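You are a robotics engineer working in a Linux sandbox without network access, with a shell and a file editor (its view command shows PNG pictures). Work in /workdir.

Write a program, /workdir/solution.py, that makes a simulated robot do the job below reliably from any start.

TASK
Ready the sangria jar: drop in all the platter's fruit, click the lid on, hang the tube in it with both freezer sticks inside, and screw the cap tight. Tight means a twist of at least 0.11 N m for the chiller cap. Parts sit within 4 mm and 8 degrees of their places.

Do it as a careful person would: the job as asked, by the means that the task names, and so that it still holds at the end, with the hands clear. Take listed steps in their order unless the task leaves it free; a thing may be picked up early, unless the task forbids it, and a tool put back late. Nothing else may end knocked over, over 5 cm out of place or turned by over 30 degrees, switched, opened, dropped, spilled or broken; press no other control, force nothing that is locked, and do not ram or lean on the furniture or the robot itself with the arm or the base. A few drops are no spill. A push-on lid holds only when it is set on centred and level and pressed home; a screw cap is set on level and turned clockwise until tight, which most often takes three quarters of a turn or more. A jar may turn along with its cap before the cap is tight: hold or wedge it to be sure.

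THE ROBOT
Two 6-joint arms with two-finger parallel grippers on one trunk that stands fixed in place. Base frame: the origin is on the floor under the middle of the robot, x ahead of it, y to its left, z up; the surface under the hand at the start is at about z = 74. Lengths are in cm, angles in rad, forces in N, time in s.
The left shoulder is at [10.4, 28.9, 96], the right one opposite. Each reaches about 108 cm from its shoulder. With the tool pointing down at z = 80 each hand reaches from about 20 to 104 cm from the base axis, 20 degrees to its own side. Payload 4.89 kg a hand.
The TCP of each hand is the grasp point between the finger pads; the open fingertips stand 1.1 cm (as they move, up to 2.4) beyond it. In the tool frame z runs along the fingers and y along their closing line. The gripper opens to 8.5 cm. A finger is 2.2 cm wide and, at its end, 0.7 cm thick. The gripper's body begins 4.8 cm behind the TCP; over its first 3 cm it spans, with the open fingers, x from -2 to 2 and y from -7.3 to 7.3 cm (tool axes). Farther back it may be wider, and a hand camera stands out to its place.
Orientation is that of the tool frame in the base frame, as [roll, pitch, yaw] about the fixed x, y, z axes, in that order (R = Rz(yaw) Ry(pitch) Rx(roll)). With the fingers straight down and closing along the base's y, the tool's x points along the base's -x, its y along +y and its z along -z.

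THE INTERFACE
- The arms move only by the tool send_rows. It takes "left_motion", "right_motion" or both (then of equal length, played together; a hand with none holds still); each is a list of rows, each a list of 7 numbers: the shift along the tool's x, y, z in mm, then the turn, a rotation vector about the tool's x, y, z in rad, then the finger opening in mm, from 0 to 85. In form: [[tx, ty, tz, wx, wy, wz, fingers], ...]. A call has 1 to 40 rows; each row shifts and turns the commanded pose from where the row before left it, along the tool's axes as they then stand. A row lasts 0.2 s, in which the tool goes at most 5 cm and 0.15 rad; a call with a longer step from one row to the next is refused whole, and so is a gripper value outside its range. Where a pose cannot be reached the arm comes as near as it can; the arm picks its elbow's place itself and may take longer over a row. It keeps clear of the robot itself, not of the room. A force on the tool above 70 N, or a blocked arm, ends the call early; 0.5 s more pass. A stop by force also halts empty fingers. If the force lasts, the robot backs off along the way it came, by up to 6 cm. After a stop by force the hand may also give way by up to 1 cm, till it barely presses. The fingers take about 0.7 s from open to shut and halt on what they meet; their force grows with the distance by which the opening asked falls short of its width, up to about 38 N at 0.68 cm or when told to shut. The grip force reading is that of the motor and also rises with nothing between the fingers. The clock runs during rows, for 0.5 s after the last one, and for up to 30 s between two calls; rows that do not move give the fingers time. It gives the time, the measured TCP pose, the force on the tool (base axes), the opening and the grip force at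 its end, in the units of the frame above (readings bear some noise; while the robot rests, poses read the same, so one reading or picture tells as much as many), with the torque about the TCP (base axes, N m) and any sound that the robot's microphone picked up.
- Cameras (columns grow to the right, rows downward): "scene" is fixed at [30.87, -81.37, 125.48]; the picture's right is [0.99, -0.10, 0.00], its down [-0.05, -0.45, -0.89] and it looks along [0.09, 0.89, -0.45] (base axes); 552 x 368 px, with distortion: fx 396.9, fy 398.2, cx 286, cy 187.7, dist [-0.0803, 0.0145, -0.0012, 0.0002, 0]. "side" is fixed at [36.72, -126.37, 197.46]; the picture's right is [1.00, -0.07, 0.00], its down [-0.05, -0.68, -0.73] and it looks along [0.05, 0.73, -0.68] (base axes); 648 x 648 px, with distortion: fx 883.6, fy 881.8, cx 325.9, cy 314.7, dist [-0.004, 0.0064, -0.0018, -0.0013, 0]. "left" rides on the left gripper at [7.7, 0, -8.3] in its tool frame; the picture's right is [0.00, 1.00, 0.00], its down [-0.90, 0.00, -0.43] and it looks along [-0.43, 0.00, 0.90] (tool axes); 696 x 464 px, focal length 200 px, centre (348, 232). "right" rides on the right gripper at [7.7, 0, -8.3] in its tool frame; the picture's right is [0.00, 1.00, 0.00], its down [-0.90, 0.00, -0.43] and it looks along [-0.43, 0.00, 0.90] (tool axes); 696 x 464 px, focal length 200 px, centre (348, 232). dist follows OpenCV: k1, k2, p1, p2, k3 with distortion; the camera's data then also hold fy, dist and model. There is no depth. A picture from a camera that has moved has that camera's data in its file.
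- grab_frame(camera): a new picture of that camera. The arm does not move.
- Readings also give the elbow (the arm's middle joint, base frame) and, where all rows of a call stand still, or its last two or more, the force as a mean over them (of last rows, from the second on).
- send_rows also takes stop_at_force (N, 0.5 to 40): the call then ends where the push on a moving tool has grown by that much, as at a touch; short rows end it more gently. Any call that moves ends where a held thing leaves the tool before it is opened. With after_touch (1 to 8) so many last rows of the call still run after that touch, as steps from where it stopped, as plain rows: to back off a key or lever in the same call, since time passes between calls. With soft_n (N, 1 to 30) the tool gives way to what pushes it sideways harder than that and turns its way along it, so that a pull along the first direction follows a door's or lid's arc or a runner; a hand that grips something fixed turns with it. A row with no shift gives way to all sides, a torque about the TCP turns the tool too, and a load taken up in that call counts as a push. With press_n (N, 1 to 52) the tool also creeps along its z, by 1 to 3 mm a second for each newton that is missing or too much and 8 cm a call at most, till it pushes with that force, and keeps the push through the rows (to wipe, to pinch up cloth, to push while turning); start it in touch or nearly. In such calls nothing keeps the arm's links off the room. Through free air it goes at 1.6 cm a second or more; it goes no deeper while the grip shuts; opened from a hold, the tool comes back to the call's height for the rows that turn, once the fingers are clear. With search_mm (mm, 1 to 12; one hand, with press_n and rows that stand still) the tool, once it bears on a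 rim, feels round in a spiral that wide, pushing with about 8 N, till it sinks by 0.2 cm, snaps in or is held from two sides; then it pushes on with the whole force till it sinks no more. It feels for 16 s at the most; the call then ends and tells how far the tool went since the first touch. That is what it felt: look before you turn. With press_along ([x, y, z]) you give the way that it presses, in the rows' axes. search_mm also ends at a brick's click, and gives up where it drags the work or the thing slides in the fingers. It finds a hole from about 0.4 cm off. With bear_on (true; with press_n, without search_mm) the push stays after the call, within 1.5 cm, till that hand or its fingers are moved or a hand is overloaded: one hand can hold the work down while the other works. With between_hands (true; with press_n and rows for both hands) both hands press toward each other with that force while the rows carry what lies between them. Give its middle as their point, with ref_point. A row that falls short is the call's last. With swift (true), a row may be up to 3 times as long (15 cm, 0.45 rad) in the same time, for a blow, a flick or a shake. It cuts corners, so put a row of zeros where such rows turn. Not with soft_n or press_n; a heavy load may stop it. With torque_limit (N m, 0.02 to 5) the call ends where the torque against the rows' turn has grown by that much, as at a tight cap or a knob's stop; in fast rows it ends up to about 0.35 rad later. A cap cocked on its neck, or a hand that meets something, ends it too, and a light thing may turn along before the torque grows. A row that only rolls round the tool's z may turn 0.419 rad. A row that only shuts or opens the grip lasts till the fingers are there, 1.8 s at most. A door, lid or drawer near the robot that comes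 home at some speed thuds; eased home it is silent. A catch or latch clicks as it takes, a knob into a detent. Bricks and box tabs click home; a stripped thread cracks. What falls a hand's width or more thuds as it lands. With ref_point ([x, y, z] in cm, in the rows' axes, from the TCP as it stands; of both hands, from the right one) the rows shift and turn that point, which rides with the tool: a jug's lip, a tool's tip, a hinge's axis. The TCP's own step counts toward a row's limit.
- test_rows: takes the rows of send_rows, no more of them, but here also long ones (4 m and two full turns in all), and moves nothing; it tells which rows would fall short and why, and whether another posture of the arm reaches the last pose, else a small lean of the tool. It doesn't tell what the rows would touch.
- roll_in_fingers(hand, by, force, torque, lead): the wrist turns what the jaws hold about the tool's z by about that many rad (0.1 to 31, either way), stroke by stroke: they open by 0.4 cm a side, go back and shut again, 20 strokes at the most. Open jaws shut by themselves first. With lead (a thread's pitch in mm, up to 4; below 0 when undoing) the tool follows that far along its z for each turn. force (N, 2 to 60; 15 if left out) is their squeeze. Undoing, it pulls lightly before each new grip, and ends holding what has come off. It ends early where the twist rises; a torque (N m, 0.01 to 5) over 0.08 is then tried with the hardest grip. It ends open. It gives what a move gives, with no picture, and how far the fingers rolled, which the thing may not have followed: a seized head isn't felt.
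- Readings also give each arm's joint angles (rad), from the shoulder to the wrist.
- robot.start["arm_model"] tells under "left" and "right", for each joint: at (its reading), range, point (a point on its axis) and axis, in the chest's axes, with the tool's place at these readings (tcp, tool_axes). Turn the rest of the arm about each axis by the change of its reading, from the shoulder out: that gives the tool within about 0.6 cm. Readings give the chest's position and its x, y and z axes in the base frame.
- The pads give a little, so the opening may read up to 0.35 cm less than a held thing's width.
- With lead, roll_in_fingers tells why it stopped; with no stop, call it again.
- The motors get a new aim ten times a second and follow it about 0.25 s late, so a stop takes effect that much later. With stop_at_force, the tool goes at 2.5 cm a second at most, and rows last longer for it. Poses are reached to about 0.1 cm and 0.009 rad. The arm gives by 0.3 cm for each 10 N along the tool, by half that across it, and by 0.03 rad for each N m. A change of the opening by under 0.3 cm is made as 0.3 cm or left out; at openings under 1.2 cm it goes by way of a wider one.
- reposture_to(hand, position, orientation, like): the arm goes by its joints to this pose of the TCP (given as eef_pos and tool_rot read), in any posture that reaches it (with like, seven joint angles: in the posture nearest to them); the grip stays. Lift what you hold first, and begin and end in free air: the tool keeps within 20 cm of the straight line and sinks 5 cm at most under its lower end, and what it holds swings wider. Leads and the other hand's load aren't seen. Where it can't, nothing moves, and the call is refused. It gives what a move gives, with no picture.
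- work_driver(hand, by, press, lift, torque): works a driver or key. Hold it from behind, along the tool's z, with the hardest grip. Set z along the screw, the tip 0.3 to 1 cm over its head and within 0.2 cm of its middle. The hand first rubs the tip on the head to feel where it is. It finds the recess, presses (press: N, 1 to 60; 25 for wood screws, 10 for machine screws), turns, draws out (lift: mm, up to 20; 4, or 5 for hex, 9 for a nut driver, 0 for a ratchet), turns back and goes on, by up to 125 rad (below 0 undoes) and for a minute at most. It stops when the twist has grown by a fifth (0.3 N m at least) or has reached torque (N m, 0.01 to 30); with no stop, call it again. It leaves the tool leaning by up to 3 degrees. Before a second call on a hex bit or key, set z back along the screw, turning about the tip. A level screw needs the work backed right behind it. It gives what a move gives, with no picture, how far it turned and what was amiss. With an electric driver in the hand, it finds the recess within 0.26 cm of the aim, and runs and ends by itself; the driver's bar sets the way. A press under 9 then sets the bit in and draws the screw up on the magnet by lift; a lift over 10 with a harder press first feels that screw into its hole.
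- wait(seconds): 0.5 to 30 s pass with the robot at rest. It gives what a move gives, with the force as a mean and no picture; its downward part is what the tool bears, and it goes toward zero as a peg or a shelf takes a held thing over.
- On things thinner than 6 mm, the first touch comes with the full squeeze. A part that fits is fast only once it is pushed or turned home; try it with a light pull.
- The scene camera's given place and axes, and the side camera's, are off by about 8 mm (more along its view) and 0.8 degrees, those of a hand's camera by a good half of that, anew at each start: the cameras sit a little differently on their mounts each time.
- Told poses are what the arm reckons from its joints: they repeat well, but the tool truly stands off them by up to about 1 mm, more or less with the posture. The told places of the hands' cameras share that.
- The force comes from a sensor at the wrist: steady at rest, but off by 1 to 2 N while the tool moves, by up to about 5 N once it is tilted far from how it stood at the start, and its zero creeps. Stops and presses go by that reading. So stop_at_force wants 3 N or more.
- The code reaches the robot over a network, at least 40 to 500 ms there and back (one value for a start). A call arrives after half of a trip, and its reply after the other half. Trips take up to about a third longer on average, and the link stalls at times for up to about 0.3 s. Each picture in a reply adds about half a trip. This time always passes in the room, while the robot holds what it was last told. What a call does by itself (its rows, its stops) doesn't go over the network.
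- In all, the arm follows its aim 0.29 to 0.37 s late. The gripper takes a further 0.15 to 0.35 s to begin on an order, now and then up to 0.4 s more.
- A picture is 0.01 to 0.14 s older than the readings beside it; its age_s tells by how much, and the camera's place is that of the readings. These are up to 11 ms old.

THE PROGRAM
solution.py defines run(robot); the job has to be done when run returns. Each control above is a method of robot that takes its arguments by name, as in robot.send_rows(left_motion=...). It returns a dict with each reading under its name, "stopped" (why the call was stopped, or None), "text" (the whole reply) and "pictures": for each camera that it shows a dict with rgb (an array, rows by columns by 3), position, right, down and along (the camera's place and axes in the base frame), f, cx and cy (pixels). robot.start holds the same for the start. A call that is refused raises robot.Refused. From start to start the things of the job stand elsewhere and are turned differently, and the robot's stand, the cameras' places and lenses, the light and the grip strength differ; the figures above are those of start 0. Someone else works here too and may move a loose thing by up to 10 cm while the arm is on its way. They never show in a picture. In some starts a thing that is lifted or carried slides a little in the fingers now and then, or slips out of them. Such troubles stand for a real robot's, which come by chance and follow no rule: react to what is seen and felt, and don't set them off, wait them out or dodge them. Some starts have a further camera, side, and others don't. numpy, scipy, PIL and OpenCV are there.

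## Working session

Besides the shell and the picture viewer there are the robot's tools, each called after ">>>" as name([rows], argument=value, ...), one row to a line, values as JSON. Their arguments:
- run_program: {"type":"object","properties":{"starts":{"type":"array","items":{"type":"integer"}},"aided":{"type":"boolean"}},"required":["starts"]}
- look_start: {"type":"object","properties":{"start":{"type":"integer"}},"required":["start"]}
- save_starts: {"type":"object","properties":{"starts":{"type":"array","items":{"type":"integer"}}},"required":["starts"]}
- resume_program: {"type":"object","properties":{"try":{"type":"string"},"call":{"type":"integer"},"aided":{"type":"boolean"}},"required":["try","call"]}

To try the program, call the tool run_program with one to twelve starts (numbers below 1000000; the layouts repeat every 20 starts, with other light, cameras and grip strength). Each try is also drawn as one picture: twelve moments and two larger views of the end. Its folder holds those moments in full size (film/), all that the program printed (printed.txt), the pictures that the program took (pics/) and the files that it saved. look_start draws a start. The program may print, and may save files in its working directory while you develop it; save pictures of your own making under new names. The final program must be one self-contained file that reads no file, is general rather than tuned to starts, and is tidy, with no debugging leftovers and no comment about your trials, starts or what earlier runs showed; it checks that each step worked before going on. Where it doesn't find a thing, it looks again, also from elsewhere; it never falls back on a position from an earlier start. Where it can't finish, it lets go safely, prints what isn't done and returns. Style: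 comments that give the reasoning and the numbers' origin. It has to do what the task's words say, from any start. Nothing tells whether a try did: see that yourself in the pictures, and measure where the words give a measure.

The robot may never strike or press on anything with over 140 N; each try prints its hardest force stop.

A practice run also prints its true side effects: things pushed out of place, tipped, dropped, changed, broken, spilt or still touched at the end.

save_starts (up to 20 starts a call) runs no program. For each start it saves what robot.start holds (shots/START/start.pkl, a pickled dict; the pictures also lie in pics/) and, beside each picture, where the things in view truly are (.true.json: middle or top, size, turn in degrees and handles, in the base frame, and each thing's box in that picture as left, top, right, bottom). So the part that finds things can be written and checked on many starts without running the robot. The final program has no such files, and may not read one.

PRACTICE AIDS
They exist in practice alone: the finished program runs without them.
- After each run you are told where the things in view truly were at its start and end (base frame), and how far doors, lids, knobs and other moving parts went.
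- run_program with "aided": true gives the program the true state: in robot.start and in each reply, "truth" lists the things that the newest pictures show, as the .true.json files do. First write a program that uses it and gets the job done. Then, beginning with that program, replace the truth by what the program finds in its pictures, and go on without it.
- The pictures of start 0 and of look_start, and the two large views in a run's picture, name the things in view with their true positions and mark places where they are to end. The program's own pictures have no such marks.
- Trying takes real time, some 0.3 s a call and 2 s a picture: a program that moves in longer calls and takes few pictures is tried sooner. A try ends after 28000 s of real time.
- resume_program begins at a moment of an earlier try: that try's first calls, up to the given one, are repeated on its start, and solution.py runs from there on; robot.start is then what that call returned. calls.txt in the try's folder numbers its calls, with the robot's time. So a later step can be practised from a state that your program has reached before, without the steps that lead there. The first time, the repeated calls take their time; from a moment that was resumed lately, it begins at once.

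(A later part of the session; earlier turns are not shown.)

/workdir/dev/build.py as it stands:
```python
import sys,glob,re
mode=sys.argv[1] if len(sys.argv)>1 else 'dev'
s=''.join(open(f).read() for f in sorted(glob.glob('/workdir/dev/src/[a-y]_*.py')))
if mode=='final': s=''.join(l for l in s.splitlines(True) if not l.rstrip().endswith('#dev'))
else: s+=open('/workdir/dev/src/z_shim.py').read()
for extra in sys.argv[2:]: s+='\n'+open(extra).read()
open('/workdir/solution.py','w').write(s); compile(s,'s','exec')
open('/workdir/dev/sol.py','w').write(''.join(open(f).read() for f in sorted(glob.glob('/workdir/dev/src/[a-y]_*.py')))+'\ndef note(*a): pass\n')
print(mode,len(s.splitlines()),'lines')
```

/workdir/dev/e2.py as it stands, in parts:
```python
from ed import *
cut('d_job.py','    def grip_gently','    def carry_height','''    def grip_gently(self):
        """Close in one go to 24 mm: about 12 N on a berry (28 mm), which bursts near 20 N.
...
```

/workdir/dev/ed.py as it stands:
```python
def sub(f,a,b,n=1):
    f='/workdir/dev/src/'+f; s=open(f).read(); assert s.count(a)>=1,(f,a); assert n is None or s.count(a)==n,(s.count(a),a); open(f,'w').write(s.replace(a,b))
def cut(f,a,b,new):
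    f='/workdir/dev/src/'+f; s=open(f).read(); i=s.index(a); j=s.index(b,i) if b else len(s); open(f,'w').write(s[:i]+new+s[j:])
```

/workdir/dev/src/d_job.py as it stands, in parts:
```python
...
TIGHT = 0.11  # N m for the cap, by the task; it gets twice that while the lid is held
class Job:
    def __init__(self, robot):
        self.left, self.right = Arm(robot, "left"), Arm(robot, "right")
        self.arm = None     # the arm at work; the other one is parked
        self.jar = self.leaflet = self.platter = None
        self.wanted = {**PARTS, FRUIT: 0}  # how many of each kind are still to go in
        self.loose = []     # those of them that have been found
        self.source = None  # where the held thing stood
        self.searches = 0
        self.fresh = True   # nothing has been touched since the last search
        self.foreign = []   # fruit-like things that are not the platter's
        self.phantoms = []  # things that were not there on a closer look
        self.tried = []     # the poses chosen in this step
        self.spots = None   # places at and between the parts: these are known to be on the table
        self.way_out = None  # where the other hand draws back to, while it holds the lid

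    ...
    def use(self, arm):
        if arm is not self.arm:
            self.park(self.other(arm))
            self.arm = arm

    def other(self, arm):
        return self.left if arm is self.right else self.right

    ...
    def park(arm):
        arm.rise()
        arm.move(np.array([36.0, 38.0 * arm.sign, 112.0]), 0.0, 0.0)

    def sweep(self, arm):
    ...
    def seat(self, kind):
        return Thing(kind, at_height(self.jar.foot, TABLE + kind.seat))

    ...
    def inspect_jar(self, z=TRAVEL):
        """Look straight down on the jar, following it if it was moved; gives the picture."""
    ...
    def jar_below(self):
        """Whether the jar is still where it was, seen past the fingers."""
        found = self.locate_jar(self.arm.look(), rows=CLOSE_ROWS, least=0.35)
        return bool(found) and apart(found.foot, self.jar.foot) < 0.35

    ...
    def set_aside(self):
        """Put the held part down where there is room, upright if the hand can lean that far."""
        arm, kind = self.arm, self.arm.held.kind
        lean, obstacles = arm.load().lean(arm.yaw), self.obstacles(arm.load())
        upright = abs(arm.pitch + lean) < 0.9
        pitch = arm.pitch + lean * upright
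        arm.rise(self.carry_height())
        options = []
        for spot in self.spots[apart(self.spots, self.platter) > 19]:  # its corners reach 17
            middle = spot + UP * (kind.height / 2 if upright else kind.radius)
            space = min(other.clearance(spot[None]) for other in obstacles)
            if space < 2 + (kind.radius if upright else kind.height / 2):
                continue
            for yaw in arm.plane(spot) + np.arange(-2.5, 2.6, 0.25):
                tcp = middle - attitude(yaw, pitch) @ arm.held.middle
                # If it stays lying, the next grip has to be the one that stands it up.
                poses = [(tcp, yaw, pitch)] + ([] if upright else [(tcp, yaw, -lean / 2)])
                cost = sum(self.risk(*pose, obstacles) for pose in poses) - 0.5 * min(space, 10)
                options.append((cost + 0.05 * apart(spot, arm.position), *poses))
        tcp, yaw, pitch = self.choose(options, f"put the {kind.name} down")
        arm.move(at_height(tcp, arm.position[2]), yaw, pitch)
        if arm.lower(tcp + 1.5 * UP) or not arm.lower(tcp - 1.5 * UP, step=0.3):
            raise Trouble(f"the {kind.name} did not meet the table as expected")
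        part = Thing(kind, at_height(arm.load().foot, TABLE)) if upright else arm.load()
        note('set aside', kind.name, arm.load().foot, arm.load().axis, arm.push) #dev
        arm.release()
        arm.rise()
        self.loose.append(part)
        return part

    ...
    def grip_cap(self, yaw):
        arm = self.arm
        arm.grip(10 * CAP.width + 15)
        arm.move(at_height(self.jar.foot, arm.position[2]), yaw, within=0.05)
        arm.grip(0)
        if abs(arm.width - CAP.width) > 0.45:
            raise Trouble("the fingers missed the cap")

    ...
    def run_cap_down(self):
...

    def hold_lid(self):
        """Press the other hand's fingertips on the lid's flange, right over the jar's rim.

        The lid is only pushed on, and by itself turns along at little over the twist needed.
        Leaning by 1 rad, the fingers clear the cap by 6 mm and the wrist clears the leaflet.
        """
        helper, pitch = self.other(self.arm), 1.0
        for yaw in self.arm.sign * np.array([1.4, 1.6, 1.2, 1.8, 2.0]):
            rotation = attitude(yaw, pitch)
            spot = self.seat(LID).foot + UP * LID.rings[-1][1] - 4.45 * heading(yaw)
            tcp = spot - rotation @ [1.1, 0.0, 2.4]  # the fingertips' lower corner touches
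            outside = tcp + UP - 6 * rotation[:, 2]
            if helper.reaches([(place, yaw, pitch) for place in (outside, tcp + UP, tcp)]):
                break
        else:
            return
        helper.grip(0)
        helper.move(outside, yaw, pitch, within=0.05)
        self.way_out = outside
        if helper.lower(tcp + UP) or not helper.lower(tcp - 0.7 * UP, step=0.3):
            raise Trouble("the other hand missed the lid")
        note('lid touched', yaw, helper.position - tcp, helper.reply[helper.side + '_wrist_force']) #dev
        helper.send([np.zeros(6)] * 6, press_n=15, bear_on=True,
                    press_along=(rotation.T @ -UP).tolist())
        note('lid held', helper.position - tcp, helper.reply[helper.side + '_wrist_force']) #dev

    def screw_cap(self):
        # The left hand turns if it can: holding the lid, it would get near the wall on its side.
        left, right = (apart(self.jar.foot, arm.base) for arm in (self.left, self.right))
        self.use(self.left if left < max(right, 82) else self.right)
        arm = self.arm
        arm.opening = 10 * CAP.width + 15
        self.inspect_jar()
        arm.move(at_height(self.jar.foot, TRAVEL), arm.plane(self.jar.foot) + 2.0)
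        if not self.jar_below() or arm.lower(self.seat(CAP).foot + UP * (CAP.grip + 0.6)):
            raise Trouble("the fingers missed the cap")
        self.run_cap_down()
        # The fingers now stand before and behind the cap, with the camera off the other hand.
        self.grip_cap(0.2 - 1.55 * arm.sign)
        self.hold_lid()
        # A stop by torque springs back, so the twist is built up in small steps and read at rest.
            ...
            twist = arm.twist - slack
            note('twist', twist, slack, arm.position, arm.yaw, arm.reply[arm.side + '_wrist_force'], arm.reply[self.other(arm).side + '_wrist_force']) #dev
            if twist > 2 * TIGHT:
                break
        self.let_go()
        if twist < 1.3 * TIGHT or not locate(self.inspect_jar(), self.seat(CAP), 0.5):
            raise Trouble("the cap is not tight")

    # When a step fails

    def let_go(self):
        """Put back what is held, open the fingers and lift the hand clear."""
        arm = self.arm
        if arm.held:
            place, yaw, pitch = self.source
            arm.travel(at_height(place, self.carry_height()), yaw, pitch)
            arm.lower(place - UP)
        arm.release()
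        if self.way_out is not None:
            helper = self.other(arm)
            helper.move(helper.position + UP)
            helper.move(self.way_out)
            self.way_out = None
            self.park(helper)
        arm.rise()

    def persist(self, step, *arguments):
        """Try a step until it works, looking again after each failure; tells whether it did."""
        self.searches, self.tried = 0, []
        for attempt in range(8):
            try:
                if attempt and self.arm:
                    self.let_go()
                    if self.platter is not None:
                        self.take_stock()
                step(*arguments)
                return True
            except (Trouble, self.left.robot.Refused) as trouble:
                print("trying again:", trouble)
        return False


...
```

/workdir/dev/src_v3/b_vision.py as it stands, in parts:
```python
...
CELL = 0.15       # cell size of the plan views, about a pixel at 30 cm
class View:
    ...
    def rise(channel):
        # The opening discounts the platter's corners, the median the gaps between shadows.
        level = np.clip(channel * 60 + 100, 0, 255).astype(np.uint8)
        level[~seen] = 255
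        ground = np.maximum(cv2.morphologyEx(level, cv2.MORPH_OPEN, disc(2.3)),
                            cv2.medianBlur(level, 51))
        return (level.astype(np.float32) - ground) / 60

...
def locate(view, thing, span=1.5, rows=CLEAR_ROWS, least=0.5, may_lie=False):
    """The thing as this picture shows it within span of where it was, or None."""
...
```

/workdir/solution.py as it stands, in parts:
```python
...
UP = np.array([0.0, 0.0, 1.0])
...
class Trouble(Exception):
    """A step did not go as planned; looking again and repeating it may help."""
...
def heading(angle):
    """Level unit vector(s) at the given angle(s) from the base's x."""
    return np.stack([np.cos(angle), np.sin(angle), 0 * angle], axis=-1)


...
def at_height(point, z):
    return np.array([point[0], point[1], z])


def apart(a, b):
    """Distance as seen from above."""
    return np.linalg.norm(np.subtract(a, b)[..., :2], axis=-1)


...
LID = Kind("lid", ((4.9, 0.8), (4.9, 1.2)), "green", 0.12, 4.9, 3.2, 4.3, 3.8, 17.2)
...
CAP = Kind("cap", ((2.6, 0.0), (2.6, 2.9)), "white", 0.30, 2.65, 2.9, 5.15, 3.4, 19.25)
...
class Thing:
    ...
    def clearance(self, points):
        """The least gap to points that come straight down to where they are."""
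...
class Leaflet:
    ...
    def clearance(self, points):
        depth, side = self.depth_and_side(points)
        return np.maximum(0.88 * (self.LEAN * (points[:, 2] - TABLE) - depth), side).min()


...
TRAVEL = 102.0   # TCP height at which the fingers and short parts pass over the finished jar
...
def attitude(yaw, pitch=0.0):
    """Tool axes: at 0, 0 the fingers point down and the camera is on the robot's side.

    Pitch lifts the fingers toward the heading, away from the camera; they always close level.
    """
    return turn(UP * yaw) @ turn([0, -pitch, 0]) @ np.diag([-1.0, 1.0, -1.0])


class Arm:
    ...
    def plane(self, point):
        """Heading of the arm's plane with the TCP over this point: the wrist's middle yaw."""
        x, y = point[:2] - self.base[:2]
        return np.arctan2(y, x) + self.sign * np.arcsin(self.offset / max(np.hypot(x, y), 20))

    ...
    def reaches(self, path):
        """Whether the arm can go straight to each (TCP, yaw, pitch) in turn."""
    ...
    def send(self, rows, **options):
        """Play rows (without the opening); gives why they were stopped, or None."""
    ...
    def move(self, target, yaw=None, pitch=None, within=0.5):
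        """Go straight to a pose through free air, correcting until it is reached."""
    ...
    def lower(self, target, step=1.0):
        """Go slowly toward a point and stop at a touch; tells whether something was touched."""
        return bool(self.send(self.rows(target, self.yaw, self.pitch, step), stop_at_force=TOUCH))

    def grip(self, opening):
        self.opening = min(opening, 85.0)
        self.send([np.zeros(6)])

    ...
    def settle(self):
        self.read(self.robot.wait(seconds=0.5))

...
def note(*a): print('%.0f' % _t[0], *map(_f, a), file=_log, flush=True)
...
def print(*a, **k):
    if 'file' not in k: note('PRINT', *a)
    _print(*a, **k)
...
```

```bash
cd /workdir/dev; cat src/b_vision.py | sed -n 1,336p
```

```text
# --------------------------------------------------------------------------------------- sight

# The hand camera's place and its right, down and viewing axes in the tool frame, as specified.
CAMERA_AT = np.array([7.7, 0.0, -8.3])
CAMERA_AXES = turn([0, -np.arctan2(0.43, 0.903), 0]) @ turn([0, 0, np.pi / 2])
CLEAR_ROWS = 265  # the fingers never show above this row of the picture
CLOSE_ROWS = 345  # a thing between the fingers shows above this one
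CELL = 0.15       # cell size of the plan views, about a pixel at 30 cm


class View:
    """A hand camera's picture, with the tool's pose and the camera's corrected mount."""

    def __init__(self, picture, position, rotation, mount, tint):
        self.position, self.rotation, self.mount, self.tint = position, rotation, mount, tint
        self.focal = picture["f"]
        self.centre = np.array([picture["cx"], picture["cy"]]) - 0.5
        rgb = cv2.GaussianBlur(picture["rgb"].astype(np.float32), (0, 0), 0.7)
        self.rgb = rgb = rgb / np.median(rgb[:CLEAR_ROWS])  # the table's brightness becomes 1
        red, green, blue = cv2.split(rgb)
        grey = rgb.mean(axis=2)
        level = cv2.medianBlur(np.clip(grey * 64, 1, 255).astype(np.uint8), 11) / np.float32(64)
        self.channels = {
            "green": green - (red + blue) / 2 - np.maximum(rgb.max(axis=2) - green, 0),
            "blue": blue - red,
            "white": rgb.min(axis=2),
            "dark": 2 * rgb.min(axis=2) - 3 * rgb.max(axis=2),  # dark and colourless
            "line": np.abs(np.minimum(grey / level, 1.3) - 1),  # thin lines, dark or glinting
        }

    def camera(self, mount=None):
        """Place and axes of the camera; a mount is a shift and a turn from the specified ones."""
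        mount = self.mount if mount is None else mount
        return (self.position + self.rotation @ (CAMERA_AT + mount[:3]),
                self.rotation @ CAMERA_AXES @ turn(mount[3:]))

    def project(self, points, mount=None):
        place, axes = self.camera(mount)
        local = (points - place) @ axes
        return local[..., :2] / np.maximum(local[..., 2:], 0.1) * self.focal + self.centre

    def shows(self, points, margin=0):
        pixel = self.project(points)
        limit = np.array([self.rgb.shape[1] - 1, CLEAR_ROWS])
        return ((pixel > margin) & (pixel < limit - margin)).all(axis=-1)

    def sample(self, image, points):
        pixel = self.project(points).astype(np.float32)[None]
        return cv2.remap(image, pixel[..., 0], pixel[..., 1], cv2.INTER_LINEAR)[0]

    def plan(self, image, z, window, rows, pad):
        """The level plane at z seen from above, with pad cells round it; NaN where not seen."""
        place, axes = self.camera()
        x0, x1, y0, y1 = window
        lens = np.array([[self.focal, 0, self.centre[0]], [0, self.focal, self.centre[1]],
                         [0, 0, 1]])
        cells = np.array([[0, CELL, x0 - pad * CELL - place[0]],
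                          [CELL, 0, y0 - pad * CELL - place[1]], [0, 0, z - place[2]]])
        size = (round((y1 - y0) / CELL) + 2 * pad, round((x1 - x0) / CELL) + 2 * pad)
        return cv2.warpPerspective(image[:rows], lens @ axes.T @ cells, size,
                                   flags=cv2.INTER_LINEAR | cv2.WARP_INVERSE_MAP,
                                   borderValue=(np.nan,) * 3)

    def offsets(self, window):
        """x and y of a plan's cells, counted from the camera."""
        place = self.camera()[0]
        x = window[0] + np.arange(round((window[1] - window[0]) / CELL)) * CELL - place[0]
        y = window[2] + np.arange(round((window[3] - window[2]) / CELL)) * CELL - place[1]
        return x.astype(np.float32)[:, None], y.astype(np.float32)[None, :]

    def slant(self, window, z):
        """The tangent of the angle from the vertical under which a plan's cells are seen."""
        return np.hypot(*self.offsets(window)) / (self.camera()[0][2] - z)


def disc(radius):
    return cv2.getStructuringElement(cv2.MORPH_ELLIPSE, (2 * round(radius / CELL) + 1,) * 2)


def match_round(view, kind, z, window, rows):
    """For each cell: which share of the outline of an upright thing there shows, and is in view."""
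    radius = max(r for r, _ in kind.rings)
    heights = [h for r, h in kind.rings if r == radius]
    gap = 0.35  # an edge is sampled this far to either side
    pad = int((radius + gap) / CELL) + 2
    low, high = (view.plan(view.channels[kind.channel], z + h, window, rows, pad)
                 for h in (heights[0], heights[-1]))
    x, y = view.offsets(window)

    def shifted(plan, direction, distance):
        i, j = np.rint(direction[:2] * distance / CELL).astype(int) + pad
        return plan[i:i + x.size, j:j + y.size]

    def edge(plan, direction):
        inner, outer = (shifted(plan, direction, radius + side * gap) for side in (-1, 1))
        if kind.channel == "line":
            return shifted(plan, direction, radius) - np.minimum(inner, outer)
        if kind is not LID:  # the others are plain discs
            inner = np.minimum(inner, shifted(high, direction, 0.6 * radius))
        return inner - outer

    directions = around(32).astype(np.float32)
    score = seen = 0
    for n in directions:
        # The upper circle bounds the side away from the camera, the lower one the near side.
        step = np.where(x * n[0] + y * n[1] > 0, edge(high, n), edge(low, n))
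        seen = seen + np.isfinite(step).astype(np.float32)
        score = score + np.nan_to_num(np.clip(step / kind.contrast, -1, 1))
    enough = seen > 0.6 * len(directions)
    return score / np.maximum(seen, 1) * enough, enough


def fruit_mask(view, z, window, rows):
    """Cells that show fruit (small, warm patches, redder or brighter than what is round them)."""
    pad = 20
    plan = view.plan(view.rgb / view.tint, z + 2.3, window, rows, pad)
    seen = np.isfinite(plan).all(axis=2)
    red, _, blue = cv2.split(np.log(np.clip(cv2.blur(np.nan_to_num(plan), (3, 3)), 0.1, 9)))

    def rise(channel):
        # The opening discounts the platter's corners, the median the gaps between shadows.
        level = np.clip(channel * 60 + 100, 0, 255).astype(np.uint8)
        level[~seen] = 255
        ground = np.maximum(cv2.morphologyEx(level, cv2.MORPH_OPEN, disc(2.3)),
                            cv2.medianBlur(level, 51))
        return (level.astype(np.float32) - ground) / 60

    # Apple, the palest fruit, is 0.25 warmer than the table and 0.6 brighter than the platter.
    # Where the window's glare turns the platter white, little but its warmth is left.
    warmer = rise(red - blue) > np.where(red > 0.55, 0.12, 0.22)
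    mask = (red - blue > 0.1) & (warmer | (rise(red) > 0.25)) & seen
    mask = cv2.morphologyEx(mask.astype(np.uint8), cv2.MORPH_CLOSE, disc(0.3))
    mask = cv2.morphologyEx(mask, cv2.MORPH_OPEN, disc(0.6))
    # Patches that are long, or run out of sight, are strips of something else.
    _, labels, boxes, _ = cv2.connectedComponentsWithStats(mask)
    inside = cv2.erode(seen.astype(np.uint8), disc(0.6), borderValue=0) > 0
    strips = np.r_[np.flatnonzero(boxes[:, 2:4].max(axis=1) > 9 / CELL), labels[~inside]]
    mask[np.isin(labels, strips)] = 0
    seen = cv2.erode(seen.astype(np.uint8), disc(2.0))
    return mask[pad:-pad, pad:-pad], seen[pad:-pad, pad:-pad] > 0


def match_fruit(view, _, z, window, rows):
    mask, seen = fruit_mask(view, z, window, rows)
    return cv2.filter2D(mask.astype(np.float32), -1, disc(1.2) / disc(1.2).sum()), seen


def peaks(score, window, count, spacing, leaflet):
    """The highest values of a plan, each with its cell and its x and y."""
    places = np.stack(np.indices(score.shape), axis=-1) * CELL + window[::2]
    if leaflet:
        score[leaflet.covers(places)] = 0
    for _ in range(count):
        cell = np.unravel_index(score.argmax(), score.shape)
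        yield score[cell], cell, places[cell]
        cv2.circle(score, (int(cell[1]), int(cell[0])), int(spacing / CELL), -1, -1)


def search(views, kind, z, window, count=1, slack=0.6, rows=CLEAR_ROWS, leaflet=None):
    """The best places for a thing with its foot at z, as (score, thing), by all views together.

    Only a thing of the right height is at the same place in all views, give or take slack.
    """
    total = weight = 0
    for view in views:
        score, seen = (match_fruit if kind is FRUIT else match_round)(view, kind, z, window, rows)
        # Beyond about 50 degrees from the vertical, outlines get too flat to match.
        seen = seen & (view.slant(window, z + kind.height) < 1.3)
        total = total + cv2.dilate(score.astype(np.float32), disc(slack)) * seen
        weight = weight + seen
    score = (total / np.maximum(weight, min(2, len(views)))).astype(np.float32)
    if slack:
        score = cv2.GaussianBlur(score, (0, 0), slack / CELL / 2)
    return [(value, Thing(kind, at_height(place, z)))  # no two things are nearer than 2.3
            for value, _, place in peaks(score, window, count, 2.3, leaflet)]


def search_lying(views, kind, window, count=1, leaflet=None):
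    """The best places for a slim part on its side, as (score, thing).

    It is so flat that all views show it alike in a plan at the height of its axis.
    """
    channel, contrast, radius = SHANKS[kind]
    z, half, pad = TABLE + radius, kind.height / 2, 45
    wide = np.add(window, np.array([-1, 1, -1, 1]) * pad * CELL)
    total = weight = 0
    for view in views:
        plan = view.plan(view.channels[channel], z, wide, CLEAR_ROWS, 0)
        trust = np.isfinite(plan) * np.clip(1.3 - view.slant(wide, z), 0, 1)
        total, weight = total + np.nan_to_num(plan) * trust, weight + trust
    plan = cv2.blur((total / np.where(weight > 0, weight, np.nan)).astype(np.float32), (3, 3))

    def shifted(axis, along, across):
        i, j = np.rint((along * axis + across * np.cross(UP, axis))[:2] / CELL).astype(int) + pad
        return plan[i:i - 2 * pad, j:j - 2 * pad]

    # Pairs of points (along, across) just inside and just outside its flanks and ends.
    pairs = [((along, side * (radius - 0.7)), (along, side * (radius + 0.5)))
             for along in np.linspace(0.6 - half, half - 0.6, 6) for side in (-1, 1)]
    pairs += [((end * (half - 0.6), across), (end * (half + 0.4), across))
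              for end in (-1, 1) for across in (-0.4 * radius, 0.4 * radius)]
    axes = around(48)[:24]
    scores = np.array([cv2.GaussianBlur(np.mean([
        np.nan_to_num(np.clip((shifted(axis, *inner) - shifted(axis, *outer)) / contrast, -1, 1))
        for inner, outer in pairs], axis=0), (0, 0), 1.5) for axis in axes])
    found = []
    for score, cell, middle in peaks(scores.max(axis=0), window, count, half, leaflet):
        axis = axes[scores[:, cell[0], cell[1]].argmax()]
        # The head is the end at which steel, not shadow, shows beside the shank.
        widening = sum(end * (shifted(axis, end * (half - 0.7), side * (radius + 0.25))
                              - shifted(axis, end * (half - 2.2), side * (radius + 0.25)))[cell]
                       for end in (-1, 1) for side in (-1, 1))
        axis = -axis if widening < 0 else axis
        # It rests on its head, which is wider than its shank.
        found.append((score, Thing(kind, at_height(middle, z) - half * axis,
                                   unit(kind.height * axis + UP * (kind.radius - radius)))))
        note('   lying', kind.name, score, widening, found[-1][1].middle, axis) #dev
    return found


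def find_leaflet(views, beyond):
    """The leaflet, by its foot: a long, light edge across the table, farther off than beyond."""
    window = (beyond, beyond + 45, -52, 52)
    total = weight = 0
    for view in views:
        plan = view.plan(view.channels["white"], TABLE, window, CLEAR_ROWS, 3)[:, 3:-3]
        step = np.clip((plan[6:] / (plan[:-6] + 1e-3) - 1) / 0.2, 0, 1)
        total = total + cv2.dilate(np.nan_to_num(step), np.ones((5, 1))) * np.isfinite(step)
        weight = weight + np.isfinite(step)
    edge = (total / np.maximum(weight, 1)).astype(np.float32)
    half, best = round(Leaflet.HALF_WIDTH / CELL), (0.5, None)
    for angle in np.arange(-0.24, 0.25, 0.02):
        rise = round(half * np.sin(angle))
        line = cv2.line(np.zeros((2 * abs(rise) + 1, 2 * half + 1), np.float32),
                        (0, abs(rise) + rise), (2 * half, abs(rise) - rise), 1)
        score = cv2.filter2D(edge, -1, line / line.sum(), borderType=cv2.BORDER_CONSTANT)
        if score.max() > best[0]:
            cell = np.unravel_index(score.argmax(), score.shape)
            best = score.max(), Leaflet(np.multiply(cell, CELL) + window[::2], angle)
    note('leaflet', *best) #dev
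    return best[1]


def outline(view, points, count=80):
    """Evenly spaced points on the outline of a convex body, and its outward normals there."""
    pixels = view.project(points)
    first = cv2.convexHull(pixels.astype(np.float32), returnPoints=False)[:, 0]
    second = np.roll(first, -1)
    sides = pixels[second] - pixels[first]
    run = np.r_[0, np.cumsum(np.linalg.norm(sides, axis=1))]
    k, part = np.divmod(np.interp((np.arange(count) + 0.5) / count * run[-1], run,
                                  np.arange(len(run))), 1)
    k, part = k.astype(int), part[:, None]
    return (points[first[k]] * (1 - part) + points[second[k]] * part,
            unit(sides[k, ::-1] * [1, -1]))


def edges(view, channel, pixels, normals, reach):
    """How far along each normal the strongest edge lies (px), and how strong it is."""
    steps = np.arange(-reach - 1.5, reach + 1.51, 0.25)
    grid = (pixels[:, None] + steps[None, :, None] * normals[:, None]).astype(np.float32)
    values = cv2.remap(view.channels[channel], grid[..., 0], grid[..., 1], cv2.INTER_CUBIC,
                       borderValue=np.nan)
    response = np.nan_to_num(values[:, 6:-6] if channel == "line"
                             else values[:, :-12] - values[:, 12:])
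    best = response.argmax(axis=1)
    k = np.clip(best, 1, response.shape[1] - 2)
    before, peak, after = (response[np.arange(len(k)), k + d] for d in (-1, 0, 1))
    vertex = 0.125 * (before - after) / np.minimum(before - 2 * peak + after, -1e-9)
    return steps[6:-6][k] + np.clip(vertex, -0.25, 0.25), peak * (best == k)


def fit(view, thing, freedoms, reaches=(4, 3, 2, 2)):
    """Fit a thing's outline to a picture; gives the moved thing and the share of edge that fits.

    Each row of freedoms is a likely shift and turn (about the head). The outline may also grow
    evenly, which takes up what blur does to an edge.
    """
    kind, freedoms = thing.kind, np.asarray(freedoms, float)
    length = kind.rings[-1][1]
    across = np.linalg.svd(thing.axis[None])[2][1:]
    body = np.concatenate([around(60)[:, :2] @ across * r + thing.axis * (h - length)
                           for r, h in kind.rings])
    head = thing.foot + thing.axis * length
    amounts = np.zeros(len(freedoms) + 1)
    prior = np.diag([1.0] * len(freedoms) + [4.0])
    for reach in reaches:
        motion = amounts[:-1] @ freedoms
        pivot = head + motion[:3]
        points, normals = outline(view, body @ turn(motion[3:]).T + pivot)
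        pixels = view.project(points)
        off, strength = edges(view, kind.channel, pixels + amounts[-1] * normals, normals, reach)
        trust = np.clip(strength / kind.contrast, 0, 1) ** 2 * (strength > 0.4 * kind.contrast)
        moved = [view.project(points + 1e-3 * (f[:3] + np.cross(f[3:], points - pivot)))
                 for f in freedoms]
        slopes = np.stack([((m - pixels) * normals).sum(axis=1) / 1e-3 for m in moved]
                          + [np.ones(len(points))], axis=1)
        change = np.zeros_like(amounts)
        for n in range(1, 7):  # reweighted least squares, ever less tolerant of stray edges
            weight = trust / (1 + ((off - slopes @ change) / max(0.4, reach / n)) ** 2)
            change = np.linalg.solve(slopes.T @ (slopes * weight[:, None]) + prior,
                                     slopes.T @ (weight * off) - prior @ amounts)
        amounts += change
    motion = amounts[:-1] @ freedoms
    axis = turn(motion[3:]) @ thing.axis
    share = np.mean((trust > 0.25) & (np.abs(off - slopes @ change) < 1))
    return Thing(kind, head + motion[:3] - axis * length, axis), share


SLIDING = 5 * np.eye(6)[:2]  # freedoms of a thing that stands on something level


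def locate(view, thing, span=1.5, rows=CLEAR_ROWS, least=0.5, may_lie=False):
    """The thing as this picture shows it within span of where it was, or None."""
    kind, z = thing.kind, TABLE if thing.lying else thing.foot[2]
    score, found = search([view], kind, z, square(thing.middle, span), slack=0, rows=rows)[0]
    if may_lie and kind in SHANKS:
        rival, toppled = search_lying([view], kind, square(thing.middle, span + 1))[0]
        if rival > max(score, 0.65):
            return toppled
    if score < least:
        return None
    if kind is not FRUIT:
        found, share = fit(view, found, SLIDING)
        note('   locate', kind.name, score, share, found.foot) #dev
        return found if share >= least else None
    window = square(found.foot, 3.0)
    mask = fruit_mask(view, z, window, rows)[0]
    middle = len(mask) // 2
    near = cv2.circle(np.zeros_like(mask), (middle, middle), round(2.3 / CELL), 1, -1)
    edge = max(cv2.findContours(mask & near, cv2.RETR_EXTERNAL, cv2.CHAIN_APPROX_NONE)[0],
               key=cv2.contourArea)
    edge = edge[:, 0, ::-1] * CELL + [window[0], window[2]]
    return Thing(FRUIT, at_height(edge.mean(axis=0), z), outline=edge)
```

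```bash
cd /workdir/dev; python - <<'E'
from ed import *
cut('d_job.py','    def hold_lid(self):','    # When a step fails','''    def hold_lid(self):
        """Press the other hand's fingertips on the lid's flange, right over the jar's rim.

        The lid is only pushed on, and by itself turns along at little over the twist needed.
        Leaning by 1 rad, the fingers clear the cap by 6 mm and the wrist clears the leaflet.
        """
        helper, pitch = self.other(self.arm), 1.0
        for yaw in self.arm.sign * np.array([1.4, 1.6, 1.2, 1.8, 2.0]):  # from its own side
            rotation = attitude(yaw, pitch)
            spot = self.seat(LID).foot + UP * LID.rings[-1][1] - 4.45 * heading(yaw)
            tcp = spot - rotation @ [1.1, 0.0, 2.4]  # the fingertips' lower corner touches
            outside = tcp + UP - 6 * rotation[:, 2]
            if helper.reaches([(place, yaw, pitch) for place in (outside, tcp + UP, tcp)]):
                self.way_out = outside
                helper.grip(0)
                helper.move(outside, yaw, pitch, within=0.05)
                if not helper.lower(tcp + UP) and helper.lower(tcp - 0.7 * UP, step=0.3):
                    note('lid touched', yaw, helper.position - tcp, helper.reply[helper.side + '_wrist_force']) #dev
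                    helper.send([np.zeros(6)] * 6, press_n=15, bear_on=True,
                                press_along=(rotation.T @ -UP).tolist())
                    note('lid held', helper.position - tcp, helper.reply[helper.side + '_wrist_force']) #dev
                    return
                self.leave_lid()
        print("the lid can't be held; tightening without that")

    def leave_lid(self):
        helper = self.other(self.arm)
        if self.way_out is not None:
            helper.move(helper.position + 0.8 * UP)  # more than the arm gives under the push
            helper.move(self.way_out)
            self.way_out = None
            helper.opening = 85.0
            self.park(helper)

    def screw_cap(self):
        # The left hand turns if it can, for at holding the lid its wrist would near the wall.
        left, right = (apart(self.jar.foot, arm.base) for arm in (self.left, self.right))
        self.use(self.left if left < max(right, 82) else self.right)
        arm = self.arm
        arm.opening = 10 * CAP.width + 15
        self.inspect_jar()
        arm.move(at_height(self.jar.foot, TRAVEL), arm.plane(self.jar.foot) + 2.0)
        if not self.jar_below() or arm.lower(self.seat(CAP).foot + UP * (CAP.grip + 0.6)):
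            raise Trouble("the fingers missed the cap")
        self.run_cap_down()
        # With the fingers before and behind the cap, its side is free for the other hand.
        self.grip_cap(0.2 - np.pi / 2 * arm.sign)
        self.hold_lid()
        # A stop by torque springs back, so the twist is built up in small steps and read at rest.
        arm.settle()
        slack = arm.twist
        for _ in range(30):
            arm.send([[0, 0, 0, 0, 0, 0.015]] + [np.zeros(6)] * 3, press_n=10)
            twist = arm.twist - slack
            note('twist', twist, slack, arm.position, arm.yaw, arm.reply[arm.side + '_wrist_force'], arm.reply[self.other(arm).side + '_wrist_force']) #dev
            if twist > 2 * TIGHT:
                break
        self.let_go()
        # Up to 0.03 N m of the reading may be noise.
        if twist < TIGHT + 0.03 or not locate(self.inspect_jar(), self.seat(CAP), 0.5):
            raise Trouble("the cap is not tight")

''')
cut('d_job.py','''        if self.way_out is not None:
            helper = self.other(arm)''','''        arm.rise()

    def persist''','''        self.leave_lid()
''')
sub('d_job.py','''        self.arm = None     # the arm at work; the other one is parked
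''','''        self.arm = self.right  # the arm at work; the other one is kept out of its way
''')
sub('d_job.py','if attempt and self.arm:','if attempt:')
sub('d_job.py','''            space = min(other.clearance(spot[None]) for other in obstacles)
''','''            space = min([other.clearance(spot[None]) for other in obstacles] + [10.0])
''')
sub('d_job.py','0.5 * min(space, 10)','0.5 * space')
sub('b_vision.py','''    edge = max(cv2.findContours(mask & near, cv2.RETR_EXTERNAL, cv2.CHAIN_APPROX_NONE)[0],
               key=cv2.contourArea)
    edge = edge[:, 0, ::-1] * CELL + [window[0], window[2]]
''','''    patches = cv2.findContours(mask & near, cv2.RETR_EXTERNAL, cv2.CHAIN_APPROX_NONE)[0]
    if not patches:
        return None
    edge = max(patches, key=cv2.contourArea)[:, 0, ::-1] * CELL + window[::2]
''')
E
python build.py final; awk 'length>100{print FILENAME": "FNR": "length}' ../solution.py; python -m pyflakes ../solution.py 2>&1 | head; python build.py dev x_res.py
```

```text
final 1311 lines
python3.13: No module named pyflakes
dev 1379 lines
```

>>> resume_program(try="028_start24", call=389, aided=true)

```text
start 24: the program ran to its end; ended at 785 s after 62 calls; force stops 0; side effects: none; picture: runs/033_start24/film.png
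truly, at the start (base frame, cm): sangria jar middle [55.1, -7.1, 83.0], turned 50.0 degrees; orange chunk middle [51.2, 39.0, 75.7], turned -131.0 degrees; orange chunk middle [59.4, 26.5, 75.7], turned 111.0 degrees; orange chunk middle [65.3, 33.4, 75.7], turned -120.0 degrees; apple chunk middle [52.0, 33.0, 75.7], turned 87.0 degrees; apple chunk middle [58.2, 39.8, 75.7], turned 70.0 degrees; small strawberry middle [52.5, 25.9, 75.9], turned -161.0 degrees; small strawberry middle [58.7, 32.9, 75.9], turned -91.0 degrees; small strawberry middle [64.8, 40.9, 75.9], turned 48.0 degrees; chiller tube middle [36.9, 5.5, 79.3], turned 7.0 degrees; freezer stick middle [50.8, -20.8, 76.4], turned 109.0 degrees; freezer stick middle [59.6, -31.3, 76.4], turned 32.0 degrees; jar lid middle [38.9, -8.3, 75.6], turned 92.0 degrees; chiller cap middle [40.6, -22.5, 75.4], turned 70.0 degrees; fruit platter middle [58.6, 33.2, 74.7], turned -88.0 degrees; leaflet middle [79.3, -12.7, 87.3], turned -89.0 degrees
truly, at the end (base frame, cm): sangria jar middle [55.2, -7.1, 83.0], turned 52.0 degrees; jar lid middle [55.2, -7.1, 92.8], turned 48.0 degrees; chiller cap middle [55.2, -7.1, 94.7], turned 20.0 degrees; spritzer glass middle [38.5, -52.5, 78.2], turned -90.0 degrees; spritzer glass middle [49.5, -52.5, 78.2], turned -90.0 degrees; spritzer glass middle [38.5, -63.0, 78.2], turned -90.0 degrees; fruit platter middle [58.6, 33.2, 74.7], turned -88.0 degrees; spritzer glass middle [49.5, -63.0, 78.2], turned -90.0 degrees
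{'jar': 50.0, 'lid': 46.0, 'cap': 26.0}
{'jar': 52.0, 'lid': 48.0, 'cap': 21.0}
{'jar': 52.0, 'lid': 48.0, 'cap': 21.0}
{'jar': 52.0, 'lid': 48.0, 'cap': 20.0}
{'jar': 52.0, 'lid': 48.0, 'cap': 20.0}
True
```

```bash
cd /workdir; cut -c1-190 runs/033_start24/log.txt | sed 's/stopped in row \([0-9]*\).*/STOP\1/' | grep -v locate | grep "stroke\|twist\|lid \|PRINT" | tail -42
```

```text
0 PRINT {'jar': 50.0, 'lid': 46.0, 'cap': 26.0}
662   > #10 stroke.grip_cap.grip l [55.05, -7.18, 97.34] [-3.14, 0.004, -1.728] w 6.71 0.00 F [-0.4, -0.5, 0.4] M 0.02  
663   > #11 stroke.grip_cap.move l [55.19, -7.16, 97.35] [-3.14, 0.004, -1.728] w 6.71 0.00 F [0.1, -0.1, 0.6] M 0.00  
664   > #12 stroke.grip_cap.move l [55.13, -7.09, 97.35] [3.14, -0.004, -1.717] w 6.71 0.10 F [-0.1, -0.7, 1.0] M 0.01  
666   > #13 stroke.grip_cap.grip l [55.15, -7.1, 97.31] [3.138, -0.004, -1.719] w 5.27 27.60 F [0.0, 0.4, 0.9] M 0.00  
675   > #14 screw_cap.run_cap_down.stroke l [55.14, -7.13, 97.03] [-3.14, -0.002, 0.564] w 5.27 27.60 F [-1.5, 1.3, 8.8] M 0.03  
675 stroke 1 None [55.14 -7.13 97.03] -1.99 0.03 8.80
677   > #15 stroke.grip_cap.grip l [55.14, -7.12, 97.03] [-3.14, 0.0, 0.562] w 6.68 0.00 F [-0.5, 0.0, 0.2] M 0.01  
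684   > #16 stroke.grip_cap.move l [55.09, -7.06, 96.58] [3.14, -0.005, -1.724] w 6.68 0.00 F [-1.0, 0.1, -0.3] M 0.01  
685   > #17 stroke.grip_cap.move l [55.23, -7.14, 97.02] [-3.14, 0.002, -1.733] w 6.68 0.00 F [0.2, 0.3, -0.3] M 0.00  
686   > #18 stroke.grip_cap.move l [55.13, -7.08, 97.04] [3.134, 0.007, -1.725] w 6.68 0.10 F [0.8, 0.6, -0.7] M 0.02  
688   > #19 stroke.grip_cap.grip l [55.14, -7.08, 97.04] [3.136, 0.007, -1.724] w 5.11 28.00 F [0.6, 0.6, -0.5] M 0.04  
697   > #20 screw_cap.run_cap_down.stroke l [55.1, -7.13, 96.79] [3.137, 0.002, 0.56] w 5.11 27.90 F [-3.4, 0.0, 10.1] M 0.03  
697 stroke 1 None [55.1  -7.13 96.79] -2.00 0.03 10.10
699   > #21 stroke.grip_cap.grip l [55.09, -7.12, 96.78] [3.137, 0.002, 0.558] w 6.64 0.10 F [-0.8, 0.3, -0.2] M 0.01  
706   > #22 stroke.grip_cap.move l [55.13, -7.09, 96.31] [3.133, 0.005, -1.729] w 6.64 0.00 F [-0.7, -0.1, -0.8] M 0.02  
707   > #23 stroke.grip_cap.move l [55.09, -7.08, 96.75] [-3.138, 0.01, -1.721] w 6.64 0.00 F [-1.2, 0.0, -0.4] M -0.01  
708   > #24 stroke.grip_cap.move l [55.18, -7.13, 96.85] [3.142, 0.001, -1.729] w 6.64 0.00 F [-0.6, 0.3, -1.3] M -0.02  
710   > #25 stroke.grip_cap.grip l [55.14, -7.12, 96.86] [3.142, 0.001, -1.729] w 5.27 28.00 F [-0.9, 0.2, -1.8] M -0.01  
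720   > #26 screw_cap.run_cap_down.stroke l [55.14, -7.11, 96.59] [3.138, 0.004, 0.557] w 5.27 27.70 F [-1.9, 0.8, 9.8] M 0.03  
720 stroke 1 None [55.14 -7.11 96.59] -2.00 0.03 9.80
722   > #27 stroke.grip_cap.grip l [55.13, -7.1, 96.59] [3.138, 0.004, 0.555] w 6.68 0.00 F [-1.2, 0.1, -0.7] M 0.00  
729   > #28 stroke.grip_cap.move l [55.16, -7.1, 96.16] [3.136, 0.005, -1.728] w 6.68 0.00 F [-0.1, 0.3, -0.4] M 0.00  
730   > #29 stroke.grip_cap.move l [55.13, -7.09, 96.55] [-3.134, 0.011, -1.728] w 6.68 0.10 F [-0.8, 0.1, -0.3] M 0.01  
733   > #30 stroke.grip_cap.grip l [55.12, -7.09, 96.56] [-3.134, 0.011, -1.73] w 5.24 27.70 F [-0.5, 0.0, -0.5] M 0.01  
735   > #31 screw_cap.run_cap_down.stroke l [55.16, -7.09, 96.5] [-3.138, 0.011, -2.409] w 5.24 27.60 F [-0.4, -0.5, 0.1] M -0.19  STOP STOP9
735 stroke 1 STOP9
745 PRINT {'jar': 52.0, 'lid': 48.0, 'cap': 21.0}
758 lid touched 1.40 [-0.03 -0.05  0.1 ] [0.3, 3.6, 3.1]
760   > #45 screw_cap.hold.hold_lid r [54.12, -12.97, 94.69] [3.136, 1.016, -1.747] w 0.00 18.30 F [-1.4, 3.5, 15.0] M -0.04  
760 lid held [-0.03 -0.07  0.07] [-1.4, 3.5, 15.0]
760 PRINT {'jar': 52.0, 'lid': 48.0, 'cap': 21.0}
763 twist 0.18 0.01 [55.17 -7.05 96.47] -1.38 [-1.6, 1.7, 9.9] [-0.9, 3.5, 14.4]
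764 twist 0.25 0.01 [55.17 -7.05 96.47] -1.39 [-1.5, 1.4, 9.5] [-0.9, 3.7, 14.7]
764 PRINT {'jar': 52.0, 'lid': 48.0, 'cap': 20.0}
775 PRINT {'jar': 52.0, 'lid': 48.0, 'cap': 20.0}
780 PRINT True
```

```bash
cd /workdir/dev; python build.py dev
```

```text
dev 1362 lines
```

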